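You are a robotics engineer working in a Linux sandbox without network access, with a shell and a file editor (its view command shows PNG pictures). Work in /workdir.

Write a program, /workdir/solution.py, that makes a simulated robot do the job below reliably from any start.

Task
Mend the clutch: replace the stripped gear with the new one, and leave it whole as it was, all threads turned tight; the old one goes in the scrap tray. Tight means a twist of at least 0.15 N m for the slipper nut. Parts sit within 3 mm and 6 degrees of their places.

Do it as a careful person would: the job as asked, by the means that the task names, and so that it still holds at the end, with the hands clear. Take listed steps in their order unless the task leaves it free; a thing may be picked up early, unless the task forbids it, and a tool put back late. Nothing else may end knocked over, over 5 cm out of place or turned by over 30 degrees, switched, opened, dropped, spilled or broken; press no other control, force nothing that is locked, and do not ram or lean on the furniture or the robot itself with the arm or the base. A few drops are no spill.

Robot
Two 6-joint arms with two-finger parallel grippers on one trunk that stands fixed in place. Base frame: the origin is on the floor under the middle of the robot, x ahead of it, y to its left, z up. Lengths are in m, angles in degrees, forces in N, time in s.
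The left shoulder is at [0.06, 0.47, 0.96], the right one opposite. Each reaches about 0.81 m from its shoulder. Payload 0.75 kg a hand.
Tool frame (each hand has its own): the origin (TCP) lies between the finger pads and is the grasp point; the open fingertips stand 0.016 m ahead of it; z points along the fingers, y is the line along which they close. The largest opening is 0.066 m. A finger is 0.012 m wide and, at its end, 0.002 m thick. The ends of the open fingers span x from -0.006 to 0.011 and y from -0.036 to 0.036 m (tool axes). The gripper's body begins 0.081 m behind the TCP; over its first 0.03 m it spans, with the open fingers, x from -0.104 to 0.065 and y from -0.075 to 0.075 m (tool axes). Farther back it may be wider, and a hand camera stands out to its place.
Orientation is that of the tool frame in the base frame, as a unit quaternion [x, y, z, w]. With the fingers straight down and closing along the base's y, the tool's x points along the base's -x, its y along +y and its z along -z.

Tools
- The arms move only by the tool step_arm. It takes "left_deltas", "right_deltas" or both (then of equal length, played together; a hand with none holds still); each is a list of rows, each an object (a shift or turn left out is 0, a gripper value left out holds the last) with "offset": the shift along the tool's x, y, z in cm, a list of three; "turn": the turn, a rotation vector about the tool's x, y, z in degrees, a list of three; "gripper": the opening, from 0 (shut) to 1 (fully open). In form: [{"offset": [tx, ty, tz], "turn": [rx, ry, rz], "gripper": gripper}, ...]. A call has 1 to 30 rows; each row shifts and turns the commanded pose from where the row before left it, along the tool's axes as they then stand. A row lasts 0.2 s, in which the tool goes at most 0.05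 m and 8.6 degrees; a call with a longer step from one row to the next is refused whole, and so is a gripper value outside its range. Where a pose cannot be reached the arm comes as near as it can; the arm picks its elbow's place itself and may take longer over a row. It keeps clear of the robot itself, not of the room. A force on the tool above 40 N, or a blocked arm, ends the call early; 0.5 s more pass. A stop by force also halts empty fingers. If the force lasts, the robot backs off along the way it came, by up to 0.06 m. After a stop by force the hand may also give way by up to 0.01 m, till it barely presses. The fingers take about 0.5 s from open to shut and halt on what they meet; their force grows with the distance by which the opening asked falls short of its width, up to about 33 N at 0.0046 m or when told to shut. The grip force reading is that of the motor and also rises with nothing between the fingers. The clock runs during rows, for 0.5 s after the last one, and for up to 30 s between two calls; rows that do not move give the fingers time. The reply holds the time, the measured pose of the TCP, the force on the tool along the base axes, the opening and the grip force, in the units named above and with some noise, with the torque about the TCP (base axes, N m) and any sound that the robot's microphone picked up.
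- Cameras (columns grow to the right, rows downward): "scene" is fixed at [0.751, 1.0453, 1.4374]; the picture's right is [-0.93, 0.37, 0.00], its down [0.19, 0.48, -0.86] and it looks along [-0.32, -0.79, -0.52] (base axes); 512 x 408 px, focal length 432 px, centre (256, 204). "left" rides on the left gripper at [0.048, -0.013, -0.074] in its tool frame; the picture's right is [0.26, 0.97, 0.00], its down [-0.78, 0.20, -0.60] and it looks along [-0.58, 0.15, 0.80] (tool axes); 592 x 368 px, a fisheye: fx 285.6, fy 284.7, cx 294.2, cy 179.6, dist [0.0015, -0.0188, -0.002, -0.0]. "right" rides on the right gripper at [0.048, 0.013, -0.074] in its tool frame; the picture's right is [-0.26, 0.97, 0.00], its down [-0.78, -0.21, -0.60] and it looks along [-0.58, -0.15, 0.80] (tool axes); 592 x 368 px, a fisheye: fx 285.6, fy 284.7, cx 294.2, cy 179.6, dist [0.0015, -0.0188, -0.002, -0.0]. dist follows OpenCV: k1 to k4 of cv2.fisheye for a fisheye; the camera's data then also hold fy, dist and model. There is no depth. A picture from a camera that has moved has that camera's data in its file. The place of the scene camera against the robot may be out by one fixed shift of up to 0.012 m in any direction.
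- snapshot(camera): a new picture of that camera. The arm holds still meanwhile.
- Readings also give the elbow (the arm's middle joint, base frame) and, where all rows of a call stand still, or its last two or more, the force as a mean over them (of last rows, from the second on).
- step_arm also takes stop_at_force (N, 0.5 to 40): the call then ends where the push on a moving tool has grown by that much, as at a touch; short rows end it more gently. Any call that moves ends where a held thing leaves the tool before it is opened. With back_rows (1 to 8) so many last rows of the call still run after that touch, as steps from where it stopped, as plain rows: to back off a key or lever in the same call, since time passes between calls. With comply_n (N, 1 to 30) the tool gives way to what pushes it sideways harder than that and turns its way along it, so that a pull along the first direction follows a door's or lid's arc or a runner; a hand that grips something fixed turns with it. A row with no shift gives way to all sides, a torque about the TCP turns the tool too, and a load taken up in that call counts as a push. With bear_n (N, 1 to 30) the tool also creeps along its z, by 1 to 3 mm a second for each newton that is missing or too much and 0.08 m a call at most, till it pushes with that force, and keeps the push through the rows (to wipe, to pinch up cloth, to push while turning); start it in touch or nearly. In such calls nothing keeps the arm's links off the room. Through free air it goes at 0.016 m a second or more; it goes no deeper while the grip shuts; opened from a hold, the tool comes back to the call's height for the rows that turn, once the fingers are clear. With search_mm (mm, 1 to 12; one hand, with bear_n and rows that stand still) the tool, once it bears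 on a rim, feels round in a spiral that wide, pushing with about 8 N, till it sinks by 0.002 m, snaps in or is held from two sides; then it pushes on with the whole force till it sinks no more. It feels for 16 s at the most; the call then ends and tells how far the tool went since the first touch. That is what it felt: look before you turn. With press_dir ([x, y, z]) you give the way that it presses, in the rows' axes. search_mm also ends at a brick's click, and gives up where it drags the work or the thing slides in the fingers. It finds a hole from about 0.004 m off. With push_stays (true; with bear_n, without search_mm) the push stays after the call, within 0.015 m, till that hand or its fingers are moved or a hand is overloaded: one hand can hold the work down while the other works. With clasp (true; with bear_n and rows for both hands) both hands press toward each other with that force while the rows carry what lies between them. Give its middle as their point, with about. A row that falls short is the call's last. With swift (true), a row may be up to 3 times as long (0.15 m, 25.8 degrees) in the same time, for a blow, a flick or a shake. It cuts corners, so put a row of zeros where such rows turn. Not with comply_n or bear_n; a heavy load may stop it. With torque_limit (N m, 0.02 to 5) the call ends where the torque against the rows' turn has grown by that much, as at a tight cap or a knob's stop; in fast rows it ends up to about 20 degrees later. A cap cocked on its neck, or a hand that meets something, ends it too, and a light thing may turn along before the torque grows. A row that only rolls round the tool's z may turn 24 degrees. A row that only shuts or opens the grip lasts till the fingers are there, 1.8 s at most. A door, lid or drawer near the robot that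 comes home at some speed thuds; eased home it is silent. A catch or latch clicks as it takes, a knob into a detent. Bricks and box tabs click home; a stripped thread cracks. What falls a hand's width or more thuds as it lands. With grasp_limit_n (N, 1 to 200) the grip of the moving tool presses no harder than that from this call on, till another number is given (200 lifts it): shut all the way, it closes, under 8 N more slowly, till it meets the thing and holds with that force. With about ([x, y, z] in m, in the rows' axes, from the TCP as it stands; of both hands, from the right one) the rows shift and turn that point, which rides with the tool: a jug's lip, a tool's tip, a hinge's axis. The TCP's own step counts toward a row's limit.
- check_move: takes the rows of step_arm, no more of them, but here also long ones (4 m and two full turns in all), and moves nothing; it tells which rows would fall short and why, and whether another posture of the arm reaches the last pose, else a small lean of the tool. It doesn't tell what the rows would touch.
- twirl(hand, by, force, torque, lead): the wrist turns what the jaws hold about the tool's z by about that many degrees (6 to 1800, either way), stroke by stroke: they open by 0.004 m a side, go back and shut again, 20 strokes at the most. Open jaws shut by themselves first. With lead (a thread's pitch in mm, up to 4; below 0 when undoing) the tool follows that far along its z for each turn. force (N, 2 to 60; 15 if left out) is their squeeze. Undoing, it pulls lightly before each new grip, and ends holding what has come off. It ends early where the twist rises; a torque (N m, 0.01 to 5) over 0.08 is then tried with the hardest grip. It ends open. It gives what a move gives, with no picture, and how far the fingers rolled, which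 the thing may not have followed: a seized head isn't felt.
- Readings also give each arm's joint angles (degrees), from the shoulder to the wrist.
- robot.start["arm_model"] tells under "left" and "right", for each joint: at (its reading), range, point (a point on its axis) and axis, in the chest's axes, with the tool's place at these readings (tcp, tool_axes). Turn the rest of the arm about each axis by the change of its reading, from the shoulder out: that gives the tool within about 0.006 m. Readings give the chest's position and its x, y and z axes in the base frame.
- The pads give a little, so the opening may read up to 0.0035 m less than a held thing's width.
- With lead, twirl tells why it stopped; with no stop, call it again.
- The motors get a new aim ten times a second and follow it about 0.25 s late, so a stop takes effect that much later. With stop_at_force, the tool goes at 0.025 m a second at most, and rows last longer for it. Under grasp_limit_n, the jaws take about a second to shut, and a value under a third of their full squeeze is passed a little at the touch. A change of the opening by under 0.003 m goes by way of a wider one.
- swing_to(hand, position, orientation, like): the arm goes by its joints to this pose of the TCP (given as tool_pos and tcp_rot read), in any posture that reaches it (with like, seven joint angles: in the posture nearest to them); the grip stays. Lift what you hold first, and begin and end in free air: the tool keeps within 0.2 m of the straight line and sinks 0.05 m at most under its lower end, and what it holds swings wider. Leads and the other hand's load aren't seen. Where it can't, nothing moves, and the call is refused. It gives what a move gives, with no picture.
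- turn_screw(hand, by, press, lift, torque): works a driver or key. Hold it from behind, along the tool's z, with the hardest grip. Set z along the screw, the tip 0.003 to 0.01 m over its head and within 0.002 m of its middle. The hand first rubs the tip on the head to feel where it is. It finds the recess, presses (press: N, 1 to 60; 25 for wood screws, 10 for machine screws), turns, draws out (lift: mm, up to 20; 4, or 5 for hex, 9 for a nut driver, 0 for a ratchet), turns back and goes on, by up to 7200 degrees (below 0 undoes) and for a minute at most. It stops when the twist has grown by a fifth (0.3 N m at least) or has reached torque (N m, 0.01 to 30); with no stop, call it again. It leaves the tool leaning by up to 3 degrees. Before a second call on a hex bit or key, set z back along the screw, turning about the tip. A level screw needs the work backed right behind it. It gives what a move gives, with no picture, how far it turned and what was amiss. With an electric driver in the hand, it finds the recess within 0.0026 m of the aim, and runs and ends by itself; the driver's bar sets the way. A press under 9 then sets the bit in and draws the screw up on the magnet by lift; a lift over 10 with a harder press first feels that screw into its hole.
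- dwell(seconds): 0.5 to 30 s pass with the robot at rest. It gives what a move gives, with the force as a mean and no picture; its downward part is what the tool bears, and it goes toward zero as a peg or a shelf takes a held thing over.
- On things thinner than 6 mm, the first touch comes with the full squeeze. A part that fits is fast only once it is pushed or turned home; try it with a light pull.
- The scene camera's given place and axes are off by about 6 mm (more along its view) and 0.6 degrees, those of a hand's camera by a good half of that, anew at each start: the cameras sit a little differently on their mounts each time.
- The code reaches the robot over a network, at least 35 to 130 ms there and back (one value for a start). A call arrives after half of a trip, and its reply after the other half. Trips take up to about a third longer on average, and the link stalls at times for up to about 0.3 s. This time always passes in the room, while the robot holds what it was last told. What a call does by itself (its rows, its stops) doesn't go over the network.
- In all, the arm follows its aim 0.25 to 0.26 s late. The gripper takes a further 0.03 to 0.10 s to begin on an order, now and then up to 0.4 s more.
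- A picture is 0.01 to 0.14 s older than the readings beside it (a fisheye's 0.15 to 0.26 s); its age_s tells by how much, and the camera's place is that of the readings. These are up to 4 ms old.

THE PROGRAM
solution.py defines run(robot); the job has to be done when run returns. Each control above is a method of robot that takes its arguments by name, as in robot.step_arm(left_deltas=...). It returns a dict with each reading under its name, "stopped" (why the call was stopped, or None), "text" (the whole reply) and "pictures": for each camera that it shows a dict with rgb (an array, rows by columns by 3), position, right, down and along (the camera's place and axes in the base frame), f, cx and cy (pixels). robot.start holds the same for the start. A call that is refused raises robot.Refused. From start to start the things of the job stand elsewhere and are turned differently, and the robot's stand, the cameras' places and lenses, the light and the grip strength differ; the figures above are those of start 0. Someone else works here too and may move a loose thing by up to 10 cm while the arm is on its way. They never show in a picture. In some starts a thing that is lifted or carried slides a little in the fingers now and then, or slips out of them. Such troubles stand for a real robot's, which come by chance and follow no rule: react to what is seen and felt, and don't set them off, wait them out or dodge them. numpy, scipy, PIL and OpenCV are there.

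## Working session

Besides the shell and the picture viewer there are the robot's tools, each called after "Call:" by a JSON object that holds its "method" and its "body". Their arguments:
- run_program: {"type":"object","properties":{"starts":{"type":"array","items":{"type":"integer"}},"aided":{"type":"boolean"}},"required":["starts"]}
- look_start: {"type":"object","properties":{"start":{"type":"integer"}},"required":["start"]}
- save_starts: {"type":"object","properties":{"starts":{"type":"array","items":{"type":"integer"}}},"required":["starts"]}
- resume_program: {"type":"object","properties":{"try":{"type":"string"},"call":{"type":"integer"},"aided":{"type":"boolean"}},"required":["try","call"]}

Start 0 reads:
time_s: 0.0
left_tool_pos: [0.3643, 0.2985, 1.0908]
left_tcp_rot: [0.001, 1.0, 0.004, -0.01]
left_ft_force: [-0.9, 0.5, 0.2]
left_wrist_torque: [0.0, -0.01, -0.02]
left_opening: 0.066
left_grip_force: 0.1
left_joint angles: [29.3, -0.8, 0.0, 85.2, 0.2, 96.9, 29.1]
left_elbow: [0.108, 0.443, 1.2609]
right_tool_pos: [0.3004, -0.4695, 1.1558]
right_tcp_rot: [0.001, 1.0, -0.001, -0.008]
right_ft_force: [-0.2, 0.1, 0.0]
right_wrist_torque: [0.01, -0.03, 0.02]
right_opening: 0.066
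right_grip_force: 0.1
right_joint angles: [0.2, -19.0, 0.0, 91.0, -0.1, 109.0, 0.2]
right_elbow: [0.0179, -0.47, 1.2629]
chest position: [-0.0001, 0.0001, 0.9599]
chest axes: [[1.0, 0.0, 0.0], [0.0, 1.0, 0.0], [0.0, 0.0, 1.0]]
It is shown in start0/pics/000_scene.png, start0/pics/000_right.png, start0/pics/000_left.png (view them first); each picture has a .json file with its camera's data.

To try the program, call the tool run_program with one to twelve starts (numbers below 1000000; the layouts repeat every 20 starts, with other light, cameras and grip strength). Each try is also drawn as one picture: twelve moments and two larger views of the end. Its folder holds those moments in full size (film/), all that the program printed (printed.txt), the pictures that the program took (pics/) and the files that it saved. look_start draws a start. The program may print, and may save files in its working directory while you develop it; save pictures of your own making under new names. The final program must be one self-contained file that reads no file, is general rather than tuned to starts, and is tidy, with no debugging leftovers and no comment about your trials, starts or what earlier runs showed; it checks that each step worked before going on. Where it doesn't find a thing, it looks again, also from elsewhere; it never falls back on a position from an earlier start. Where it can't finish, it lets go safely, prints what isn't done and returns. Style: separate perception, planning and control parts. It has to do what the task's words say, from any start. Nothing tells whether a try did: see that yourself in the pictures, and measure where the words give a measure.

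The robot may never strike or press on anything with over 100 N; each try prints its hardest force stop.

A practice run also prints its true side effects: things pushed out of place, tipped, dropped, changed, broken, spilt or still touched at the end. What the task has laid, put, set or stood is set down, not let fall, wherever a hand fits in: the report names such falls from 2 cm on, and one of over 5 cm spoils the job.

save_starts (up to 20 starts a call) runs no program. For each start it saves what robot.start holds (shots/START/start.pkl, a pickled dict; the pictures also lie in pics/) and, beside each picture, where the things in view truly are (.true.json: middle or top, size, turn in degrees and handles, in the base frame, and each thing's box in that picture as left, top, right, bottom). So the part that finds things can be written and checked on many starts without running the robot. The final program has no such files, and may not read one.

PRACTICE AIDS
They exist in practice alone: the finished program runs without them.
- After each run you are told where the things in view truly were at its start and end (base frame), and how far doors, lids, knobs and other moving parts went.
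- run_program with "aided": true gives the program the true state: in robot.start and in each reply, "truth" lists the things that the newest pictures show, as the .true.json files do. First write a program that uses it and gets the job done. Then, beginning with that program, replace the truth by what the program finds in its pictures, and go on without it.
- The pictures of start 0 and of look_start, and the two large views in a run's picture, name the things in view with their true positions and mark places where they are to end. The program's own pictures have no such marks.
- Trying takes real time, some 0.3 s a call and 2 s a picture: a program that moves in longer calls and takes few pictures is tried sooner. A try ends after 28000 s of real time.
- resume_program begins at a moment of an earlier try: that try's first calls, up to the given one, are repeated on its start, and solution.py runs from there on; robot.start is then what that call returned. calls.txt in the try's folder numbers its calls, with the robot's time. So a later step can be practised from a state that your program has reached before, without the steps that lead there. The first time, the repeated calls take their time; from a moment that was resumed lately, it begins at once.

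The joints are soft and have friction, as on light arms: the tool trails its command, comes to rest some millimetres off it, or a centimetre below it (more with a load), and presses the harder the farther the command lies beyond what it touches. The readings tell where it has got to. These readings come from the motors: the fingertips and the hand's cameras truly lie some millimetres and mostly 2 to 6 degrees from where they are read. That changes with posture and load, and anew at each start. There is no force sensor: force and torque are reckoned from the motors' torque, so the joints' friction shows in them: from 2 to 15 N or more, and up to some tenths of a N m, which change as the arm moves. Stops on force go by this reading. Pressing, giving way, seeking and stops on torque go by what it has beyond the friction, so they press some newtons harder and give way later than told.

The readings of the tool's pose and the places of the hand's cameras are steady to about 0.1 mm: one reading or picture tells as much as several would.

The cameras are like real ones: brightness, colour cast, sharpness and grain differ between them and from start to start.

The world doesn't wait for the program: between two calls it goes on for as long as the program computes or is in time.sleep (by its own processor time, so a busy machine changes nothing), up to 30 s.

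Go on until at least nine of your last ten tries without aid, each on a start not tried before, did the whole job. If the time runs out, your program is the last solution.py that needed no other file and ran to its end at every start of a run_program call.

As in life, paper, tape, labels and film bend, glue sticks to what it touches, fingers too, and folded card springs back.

```bash
cd /workdir; ls -laR . | head -50; for f in start0/pics/*.json; do echo $f; cat $f; echo; done; nproc; free -g; python3 -V
```

```text
.:
total 16
drwxr-xr-x  4 agent agent 4096 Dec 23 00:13 .
drwxr-xr-x 22 root  root  4096 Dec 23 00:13 ..
drwxr-xr-x  2 agent agent 4096 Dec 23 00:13 pics
drwxr-xr-x  3 agent agent 4096 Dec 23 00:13 start0

./pics:
total 8
drwxr-xr-x 2 agent agent 4096 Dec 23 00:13 .
drwxr-xr-x 4 agent agent 4096 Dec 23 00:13 ..

./start0:
total 12
drwxr-xr-x 3 agent agent 4096 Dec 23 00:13 .
drwxr-xr-x 4 agent agent 4096 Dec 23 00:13 ..
drwxr-xr-x 2 agent agent 4096 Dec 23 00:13 pics

./start0/pics:
total 968
drwxr-xr-x 2 agent agent   4096 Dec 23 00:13 .
drwxr-xr-x 3 agent agent   4096 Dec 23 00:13 ..
-rw-r--r-- 1 agent agent    270 Jan  1  1970 000_left.json
-rw-r--r-- 1 agent agent 329948 Jan  1  1970 000_left.png
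-rw-r--r-- 1 agent agent    274 Jan  1  1970 000_right.json
-rw-r--r-- 1 agent agent 302172 Jan  1  1970 000_right.png
-rw-r--r-- 1 agent agent    196 Jan  1  1970 000_scene.json
-rw-r--r-- 1 agent agent 333733 Jan  1  1970 000_scene.png
start0/pics/000_left.json
{"position": [0.3172, 0.2854, 1.1655], "right": [-0.2529, 0.9674, 0.0135], "down": [0.7877, 0.1978, 0.5834], "along": [0.5618, 0.1582, -0.812], "f": 285.6, "cx": 294.2, "cy": 179.6, "fy": 284.7, "dist": [0.0015, -0.0188, -0.002, -0.0], "model": "fisheye", "age_s": 0.19}
start0/pics/000_right.json
{"position": [0.2535, -0.4568, 1.231], "right": [0.2578, 0.9662, -0.0047], "down": [0.7848, -0.2066, 0.5843], "along": [0.5636, -0.1543, -0.8115], "f": 285.6, "cx": 294.2, "cy": 179.6, "fy": 284.7, "dist": [0.0015, -0.0188, -0.002, -0.0], "model": "fisheye", "age_s": 0.163}
start0/pics/000_scene.json
{"position": [0.751, 1.0453, 1.4374], "right": [-0.9274, 0.3741, 0.0], "down": [0.1932, 0.479, -0.8563], "along": [-0.3204, -0.7941, -0.5165], "f": 431.6, "cx": 256.0, "cy": 204.0, "age_s": 0.109}
2
               total        used        free      shared  buff/cache   available
Mem:               3           0           3           0           0           3
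Swap:              0           0           0
Python 3.13.15
```

View /workdir/start0/pics/000_scene.png

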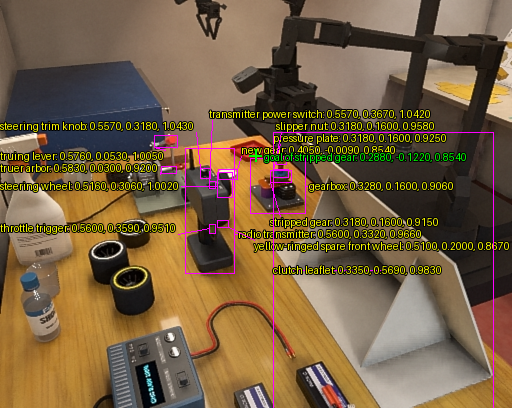

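View /workdir/start0/pics/000_right.png

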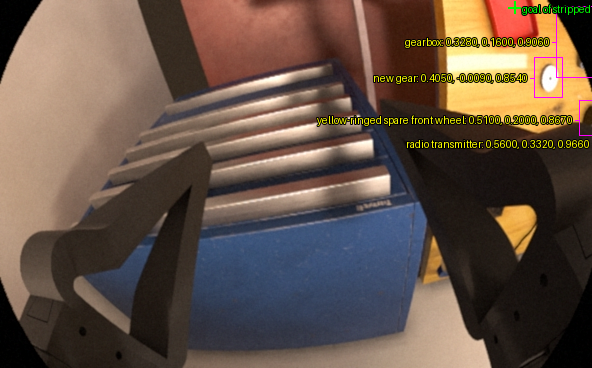

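View /workdir/start0/pics/000_left.png

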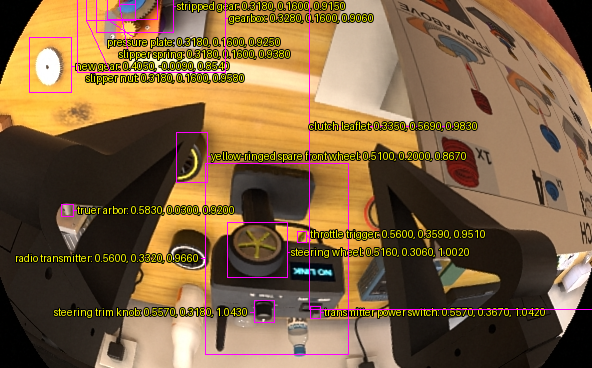

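Call:
{"method": "save_starts", "body": {"starts": [0,1,2,3,4,5,6,7,8,9,10,11,12,13,14,15,16,17,18,19]}}

```text
shots/0: start.pkl, pics/000_scene.true.json, pics/000_right.true.json, pics/000_left.true.json
shots/1: start.pkl, pics/000_scene.true.json, pics/000_right.true.json, pics/000_left.true.json
shots/2: start.pkl, pics/000_scene.true.json, pics/000_right.true.json, pics/000_left.true.json
shots/3: start.pkl, pics/000_scene.true.json, pics/000_right.true.json, pics/000_left.true.json
shots/4: start.pkl, pics/000_scene.true.json, pics/000_right.true.json, pics/000_left.true.json
shots/5: start.pkl, pics/000_scene.true.json, pics/000_right.true.json, pics/000_left.true.json
shots/6: start.pkl, pics/000_scene.true.json, pics/000_right.true.json, pics/000_left.true.json
shots/7: start.pkl, pics/000_scene.true.json, pics/000_right.true.json, pics/000_left.true.json
shots/8: start.pkl, pics/000_scene.true.json, pics/000_right.true.json, pics/000_left.true.json
shots/9: start.pkl, pics/000_scene.true.json, pics/000_right.true.json, pics/000_left.true.json
shots/10: start.pkl, pics/000_scene.true.json, pics/000_right.true.json, pics/000_left.true.json
shots/11: start.pkl, pics/000_scene.true.json, pics/000_right.true.json, pics/000_left.true.json
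shots/12: start.pkl, pics/000_scene.true.json, pics/000_right.true.json, pics/000_left.true.json
shots/13: start.pkl, pics/000_scene.true.json, pics/000_right.true.json, pics/000_left.true.json
shots/14: start.pkl, pics/000_scene.true.json, pics/000_right.true.json, pics/000_left.true.json
shots/15: start.pkl, pics/000_scene.true.json, pics/000_right.true.json, pics/000_left.true.json
shots/16: start.pkl, pics/000_scene.true.json, pics/000_right.true.json, pics/000_left.true.json
shots/17: start.pkl, pics/000_scene.true.json, pics/000_right.true.json, pics/000_left.true.json
shots/18: start.pkl, pics/000_scene.true.json, pics/000_right.true.json, pics/000_left.true.json
shots/19: start.pkl, pics/000_scene.true.json, pics/000_right.true.json, pics/000_left.true.json
```

```bash
cd /workdir; ls -R shots/0; for f in shots/0/pics/*.true.json; do echo $f; cat $f; echo; done; python3 -c "
import pickle
d=pickle.load(open('shots/0/start.pkl','rb'))
for k,v in d.items():
    if k=='pictures':
        for c,p in v.items(): print(c,{a:(b if a!='rgb' else b.shape) for a,b in p.items()})
    else: print(k,v)
"; pip list 2>/dev/null
```

```text
shots/0:
pics
start.pkl

shots/0/pics:
000_left.json
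000_left.png
000_left.true.json
000_right.json
000_right.png
000_right.true.json
000_scene.json
000_scene.png
000_scene.true.json
shots/0/pics/000_left.true.json
{"time_s": 0.0, "things": [{"name": "new gear", "centre": [0.405, -0.009, 0.854], "size": [0.053, 0.053, 0.008], "yaw": 28.0, "tilt": 0, "foot_top_z": [0.85, 0.858], "box": [29, 37, 71, 92]}, {"name": "pressure plate", "centre": [0.318, 0.16, 0.925], "size": [0.035, 0.035, 0.012], "yaw": -90.0, "tilt": 0, "foot_top_z": [0.919, 0.931], "box": [107, -32, 157, 19]}, {"name": "slipper spring", "centre": [0.318, 0.16, 0.938], "size": [0.014, 0.014, 0.014], "yaw": -90.0, "tilt": 0, "foot_top_z": [0.931, 0.945], "box": [119, -17, 135, 4]}, {"name": "slipper nut", "centre": [0.318, 0.16, 0.958], "size": [0.025, 0.025, 0.01], "yaw": -90.0, "tilt": 0, "foot_top_z": [0.953, 0.963], "box": [86, -29, 135, 20]}, {"name": "stripped gear", "centre": [0.318, 0.16, 0.915], "size": [0.053, 0.053, 0.008], "yaw": -90.0, "tilt": 0, "foot_top_z": [0.911, 0.919], "box": [96, -45, 173, 32]}, {"name": "scrap tray", "top": [0.288, -0.122, 0.854], "size": [0.092, 0.092], "yaw": -76.0}, {"name": "steering wheel", "centre": [0.516, 0.306, 1.002], "handles": [[0.515, 0.306, 1.002]], "moves": "turns", "axis": [1.0, 0.0, 0.0], "pivot": [0.53, 0.306, 1.002], "now": 0.0, "shut_open": [0.0, 35.0], "box": [227, 222, 287, 277]}, {"name": "steering trim knob", "centre": [0.557, 0.318, 1.043], "handles": [[0.557, 0.318, 1.045]], "moves": "turns", "axis": [0.0, 0.0, -1.0], "pivot": [0.557, 0.318, 1.036], "now": -0.0, "shut_open": [-90.0, 90.0], "box": [254, 300, 274, 322]}, {"name": "transmitter power switch", "centre": [0.557, 0.367, 1.042], "handles": [[0.557, 0.367, 1.043]], "moves": "slides", "axis": [0.0, -1.0, 0.0], "now": 0.0, "shut_open": [0.0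, 0.008], "box": [310, 306, 320, 318]}, {"name": "radio transmitter", "centre": [0.56, 0.332, 0.966], "size": [0.134, 0.076, 0.232], "yaw": -90.0, "tilt": 0, "foot_top_z": [0.85, 1.082], "box": [205, 163, 348, 354]}, {"name": "throttle trigger", "centre": [0.56, 0.359, 0.951], "handles": [[0.56, 0.362, 0.945]], "moves": "turns", "axis": [-1.0, 0.0, 0.0], "pivot": [0.56, 0.356, 0.972], "now": -0.0, "shut_open": [0.0, 24.0], "box": [297, 231, 306, 242]}, {"name": "gearbox", "centre": [0.328, 0.16, 0.906], "size": [0.124, 0.104, 0.113], "yaw": -90.0, "tilt": 0, "foot_top_z": [0.85, 0.963], "box": [77, -67, 225, 72]}, {"name": "yellow-ringed spare front wheel", "centre": [0.51, 0.2, 0.867], "size": [0.069, 0.069, 0.035], "yaw": -90.0, "tilt": 0, "foot_top_z": [0.85, 0.885], "box": [176, 132, 207, 182]}, {"name": "clutch leaflet", "centre": [0.335, 0.569, 0.983], "size": [0.42, 0.193, 0.265], "yaw": -92.0, "tilt": 0, "foot_top_z": [0.85, 1.115], "box": [309, -58, 602, 309]}, {"name": "truing lever", "centre": [0.576, 0.053, 1.005], "handles": [[0.576, 0.103, 1.03]], "moves": "turns", "axis": [-1.0, 0.0, 0.0], "pivot": [0.576, -0.04, 0.963], "now": -0.0, "shut_open": [0.0, 28.0]}, {"name": "truer arbor", "centre": [0.583, 0.03, 0.92], "moves": "turns", "axis": [-1.0, 0.0, 0.0], "pivot": [0.569, 0.03, 0.92], "now": -0.0, "shut_open": [0.0, 360.0], "box": [61, 204, 73, 216]}]}
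shots/0/pics/000_right.true.json
{"time_s": 0.0, "things": [{"name": "new gear", "centre": [0.405, -0.009, 0.854], "size": [0.053, 0.053, 0.008], "yaw": 28.0, "tilt": 0, "foot_top_z": [0.85, 0.858], "box": [534, 57, 562, 97]}, {"name": "pressure plate", "centre": [0.318, 0.16, 0.925], "size": [0.035, 0.035, 0.012], "yaw": -90.0, "tilt": 0, "foot_top_z": [0.919, 0.931]}, {"name": "slipper spring", "centre": [0.318, 0.16, 0.938], "size": [0.014, 0.014, 0.014], "yaw": -90.0, "tilt": 0, "foot_top_z": [0.931, 0.945]}, {"name": "slipper nut", "centre": [0.318, 0.16, 0.958], "size": [0.025, 0.025, 0.01], "yaw": -90.0, "tilt": 0, "foot_top_z": [0.953, 0.963]}, {"name": "stripped gear", "centre": [0.318, 0.16, 0.915], "size": [0.053, 0.053, 0.008], "yaw": -90.0, "tilt": 0, "foot_top_z": [0.911, 0.919]}, {"name": "scrap tray", "top": [0.288, -0.122, 0.854], "size": [0.092, 0.092], "yaw": -76.0}, {"name": "steering wheel", "centre": [0.516, 0.306, 1.002], "handles": [[0.515, 0.306, 1.002]], "moves": "turns", "axis": [1.0, 0.0, 0.0], "pivot": [0.53, 0.306, 1.002], "now": 0.0, "shut_open": [0.0, 35.0]}, {"name": "steering trim knob", "centre": [0.557, 0.318, 1.043], "handles": [[0.557, 0.318, 1.045]], "moves": "turns", "axis": [0.0, 0.0, -1.0], "pivot": [0.557, 0.318, 1.036], "now": -0.0, "shut_open": [-90.0, 90.0]}, {"name": "transmitter power switch", "centre": [0.557, 0.367, 1.042], "handles": [[0.557, 0.367, 1.043]], "moves": "slides", "axis": [0.0, -1.0, 0.0], "now": 0.0, "shut_open": [0.0, 0.008]}, {"name": "radio transmitter", "centre": [0.56, 0.332, 0.966], "size": [0.134, 0.076, 0.232], "yaw": -90.0, "tilt": 0, "foot_top_z": [0.85, 1.082], "box": [597, 118, 606, 143]}, {"name": "throttle trigger", "centre": [0.56, 0.359, 0.951], "handles": [[0.56, 0.362, 0.945]], "moves": "turns",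 "axis": [-1.0, 0.0, 0.0], "pivot": [0.56, 0.356, 0.972], "now": -0.0, "shut_open": [0.0, 24.0]}, {"name": "gearbox", "centre": [0.328, 0.16, 0.906], "size": [0.124, 0.104, 0.113], "yaw": -90.0, "tilt": 0, "foot_top_z": [0.85, 0.963], "box": [556, 6, 595, 77]}, {"name": "yellow-ringed spare front wheel", "centre": [0.51, 0.2, 0.867], "size": [0.069, 0.069, 0.035], "yaw": -90.0, "tilt": 0, "foot_top_z": [0.85, 0.885], "box": [579, 100, 605, 135]}, {"name": "clutch leaflet", "centre": [0.335, 0.569, 0.983], "size": [0.42, 0.193, 0.265], "yaw": -92.0, "tilt": 0, "foot_top_z": [0.85, 1.115]}, {"name": "truing lever", "centre": [0.576, 0.053, 1.005], "handles": [[0.576, 0.103, 1.03]], "moves": "turns", "axis": [-1.0, 0.0, 0.0], "pivot": [0.576, -0.04, 0.963], "now": -0.0, "shut_open": [0.0, 28.0]}, {"name": "truer arbor", "centre": [0.583, 0.03, 0.92], "moves": "turns", "axis": [-1.0, 0.0, 0.0], "pivot": [0.569, 0.03, 0.92], "now": -0.0, "shut_open": [0.0, 360.0]}]}
shots/0/pics/000_scene.true.json
{"time_s": 0.0, "things": [{"name": "new gear", "centre": [0.405, -0.009, 0.854], "size": [0.053, 0.053, 0.008], "yaw": 28.0, "tilt": 0, "foot_top_z": [0.85, 0.858], "box": [218, 169, 237, 179]}, {"name": "pressure plate", "centre": [0.318, 0.16, 0.925], "size": [0.035, 0.035, 0.012], "yaw": -90.0, "tilt": 0, "foot_top_z": [0.919, 0.931], "box": [273, 169, 288, 177]}, {"name": "slipper spring", "centre": [0.318, 0.16, 0.938], "size": [0.014, 0.014, 0.014], "yaw": -90.0, "tilt": 0, "foot_top_z": [0.931, 0.945]}, {"name": "slipper nut", "centre": [0.318, 0.16, 0.958], "size": [0.025, 0.025, 0.01], "yaw": -90.0, "tilt": 0, "foot_top_z": [0.953, 0.963], "box": [276, 156, 286, 164]}, {"name": "stripped gear", "centre": [0.318, 0.16, 0.915], "size": [0.053, 0.053, 0.008], "yaw": -90.0, "tilt":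 0, "foot_top_z": [0.911, 0.919], "box": [270, 170, 291, 182]}, {"name": "scrap tray", "top": [0.288, -0.122, 0.854], "size": [0.092, 0.092], "yaw": -76.0}, {"name": "steering wheel", "centre": [0.516, 0.306, 1.002], "handles": [[0.515, 0.306, 1.002]], "moves": "turns", "axis": [1.0, 0.0, 0.0], "pivot": [0.53, 0.306, 1.002], "now": 0.0, "shut_open": [0.0, 35.0], "box": [217, 172, 232, 197]}, {"name": "steering trim knob", "centre": [0.557, 0.318, 1.043], "handles": [[0.557, 0.318, 1.045]], "moves": "turns", "axis": [0.0, 0.0, -1.0], "pivot": [0.557, 0.318, 1.036], "now": -0.0, "shut_open": [-90.0, 90.0], "box": [200, 168, 210, 178]}, {"name": "transmitter power switch", "centre": [0.557, 0.367, 1.042], "handles": [[0.557, 0.367, 1.043]], "moves": "slides", "axis": [0.0, -1.0, 0.0], "now": 0.0, "shut_open": [0.0, 0.008], "box": [209, 181, 215, 188]}, {"name": "radio transmitter", "centre": [0.56, 0.332, 0.966], "size": [0.134, 0.076, 0.232], "yaw": -90.0, "tilt": 0, "foot_top_z": [0.85, 1.082], "box": [185, 148, 234, 273]}, {"name": "throttle trigger", "centre": [0.56, 0.359, 0.951], "handles": [[0.56, 0.362, 0.945]], "moves": "turns", "axis": [-1.0, 0.0, 0.0], "pivot": [0.56, 0.356, 0.972], "now": -0.0, "shut_open": [0.0, 24.0], "box": [209, 224, 215, 233]}, {"name": "gearbox", "centre": [0.328, 0.16, 0.906], "size": [0.124, 0.104, 0.113], "yaw": -90.0, "tilt": 0, "foot_top_z": [0.85, 0.963], "box": [250, 158, 305, 213]}, {"name": "yellow-ringed spare front wheel", "centre": [0.51, 0.2, 0.867], "size": [0.069, 0.069, 0.035], "yaw": -90.0, "tilt": 0, "foot_top_z": [0.85, 0.885], "box": [217, 220, 228, 227]}, {"name": "clutch leaflet", "centre": [0.335, 0.569, 0.983], "size": [0.42, 0.193, 0.265], "yaw": -92.0, "tilt": 0, "foot_top_z": [0.85, 1.115], "box": [273, 132, 493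, 408]}, {"name": "truing lever", "centre": [0.576, 0.053, 1.005], "handles": [[0.576, 0.103, 1.03]], "moves": "turns", "axis": [-1.0, 0.0, 0.0], "pivot": [0.576, -0.04, 0.963], "now": -0.0, "shut_open": [0.0, 28.0], "box": [154, 135, 177, 147]}, {"name": "truer arbor", "centre": [0.583, 0.03, 0.92], "moves": "turns", "axis": [-1.0, 0.0, 0.0], "pivot": [0.569, 0.03, 0.92], "now": -0.0, "shut_open": [0.0, 360.0], "box": [161, 166, 176, 173]}]}
stopped None
text time_s: 0.0
left_tool_pos: [0.3643, 0.2985, 1.0908]
left_tcp_rot: [0.001, 1.0, 0.004, -0.01]
left_ft_force: [-0.9, 0.5, 0.2]
left_wrist_torque: [0.0, -0.01, -0.02]
left_opening: 0.066
left_grip_force: 0.1
left_joint angles: [29.3, -0.8, 0.0, 85.2, 0.2, 96.9, 29.1]
left_elbow: [0.108, 0.443, 1.2609]
right_tool_pos: [0.3004, -0.4695, 1.1558]
right_tcp_rot: [0.001, 1.0, -0.001, -0.008]
right_ft_force: [-0.2, 0.1, 0.0]
right_wrist_torque: [0.01, -0.03, 0.02]
right_opening: 0.066
right_grip_force: 0.1
right_joint angles: [0.2, -19.0, 0.0, 91.0, -0.1, 109.0, 0.2]
right_elbow: [0.0179, -0.47, 1.2629]
chest position: [-0.0001, 0.0001, 0.9599]
chest axes: [[1.0, 0.0, 0.0], [0.0, 1.0, 0.0], [0.0, 0.0, 1.0]]
time_s 0.0
left_tool_pos [0.3643, 0.2985, 1.0908]
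left_tcp_rot [0.001, 1.0, 0.004, -0.01]
left_ft_force [-0.9, 0.5, 0.2]
left_wrist_torque [0.0, -0.01, -0.02]
left_opening 0.066
left_grip_force 0.1
left_joint angles [29.3, -0.8, 0.0, 85.2, 0.2, 96.9, 29.1]
left_elbow [0.108, 0.443, 1.2609]
right_tool_pos [0.3004, -0.4695, 1.1558]
right_tcp_rot [0.001, 1.0, -0.001, -0.008]
right_ft_force [-0.2, 0.1, 0.0]
right_wrist_torque [0.01, -0.03, 0.02]
right_opening 0.066
right_grip_force 0.1
right_joint angles [0.2, -19.0, 0.0, 91.0, -0.1, 109.0, 0.2]
right_elbow [0.0179, -0.47, 1.2629]
chest position [-0.0001, 0.0001, 0.9599]
chest axes [[1.0, 0.0, 0.0], [0.0, 1.0, 0.0], [0.0, 0.0, 1.0]]
scene {'position': array([0.751 , 1.0453, 1.4374]), 'right': array([-0.9274,  0.3741,  0.    ]), 'down': array([ 0.1932,  0.479 , -0.8563]), 'along': array([-0.3204, -0.7941, -0.5165]), 'f': 431.6, 'cx': 256.0, 'cy': 204.0, 'age_s': 0.109, 'rgb': (408, 512, 3)}
right {'position': array([ 0.2535, -0.4568,  1.231 ]), 'right': array([ 0.2578,  0.9662, -0.0047]), 'down': array([ 0.7848, -0.2066,  0.5843]), 'along': array([ 0.5636, -0.1543, -0.8115]), 'f': 285.6, 'cx': 294.2, 'cy': 179.6, 'fy': 284.7, 'dist': array([ 0.0015, -0.0188, -0.002 , -0.    ]), 'model': 'fisheye', 'age_s': 0.163, 'rgb': (368, 592, 3)}
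left {'position': array([0.3172, 0.2854, 1.1655]), 'right': array([-0.2529,  0.9674,  0.0135]), 'down': array([0.7877, 0.1978, 0.5834]), 'along': array([ 0.5618,  0.1582, -0.812 ]), 'f': 285.6, 'cx': 294.2, 'cy': 179.6, 'fy': 284.7, 'dist': array([ 0.0015, -0.0188, -0.002 , -0.    ]), 'model': 'fisheye', 'age_s': 0.19, 'rgb': (368, 592, 3)}
arm_model {'left': {'at': [29.31, -0.85, 0.0, 85.17, 0.15, 96.95, 29.14], 'range': [[-175.0, 175.0], [-104.0, 70.0], [0.0, 0.0], [2.0, 178.0], [-175.0, 175.0], [-105.0, 126.0], [-175.0, 175.0]], 'point': [[0.06, 0.47, -0.048], [0.06, 0.47, 0.0], [0.06, 0.47, 0.0], [0.108, 0.443, 0.3008], [0.2816, 0.3456, 0.3206], [0.3684, 0.2969, 0.3305], [0.3662, 0.2978, 0.2258]], 'axis': [[0.0, 0.0, -1.0], [0.4896, 0.872, 0.0], [0.0, 0.0, 0.0], [0.4896, 0.872, 0.0], [-0.8677, 0.4872, -0.099], [0.4898, 0.8718, -0.0027], [0.0206, -0.0085, 0.9998]], 'slides': [False, False, False, False, False, False, False], 'tcp': [0.3643, 0.2986, 0.1308], 'tool_axes': [[-0.9998, 0.0025, 0.0198], [0.0026, 1.0, 0.0085], [-0.0198, 0.0085, -0.9998]]}, 'right': {'at': [0.19, -19.03, 0.0, 91.05, -0.05, 108.97, 0.2], 'range': [[-175.0, 175.0], [-104.0, 70.0], [0.0, 0.0], [2.0, 178.0], [-175.0, 175.0], [-105.0, 126.0], [-175.0, 175.0]], 'point': [[0.06, -0.47, -0.0481], [0.06, -0.47, 0.0], [0.06, -0.47, 0.0], [0.0185, -0.4701, 0.303], [0.2087, -0.4695, 0.3648], [0.3038, -0.4692, 0.3956], [0.302, -0.4693, 0.2909]], 'axis': [[0.0, 0.0, 1.0], [-0.0034, 1.0, 0.0], [0.0, 0.0, 0.0], [-0.0034, 1.0, 0.0], [0.9512, 0.0032, 0.3087], [-0.0031, 1.0, -0.0009], [-0.0173, -0.001, -0.9999]], 'slides': [False, False, False, False, False, False, False], 'tcp': [0.3004, -0.4694, 0.1959], 'tool_axes': [[-0.9999, 0.0012, 0.0165], [0.0012, 1.0, -0.001], [-0.0165, -0.001, -0.9999]]}}
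```

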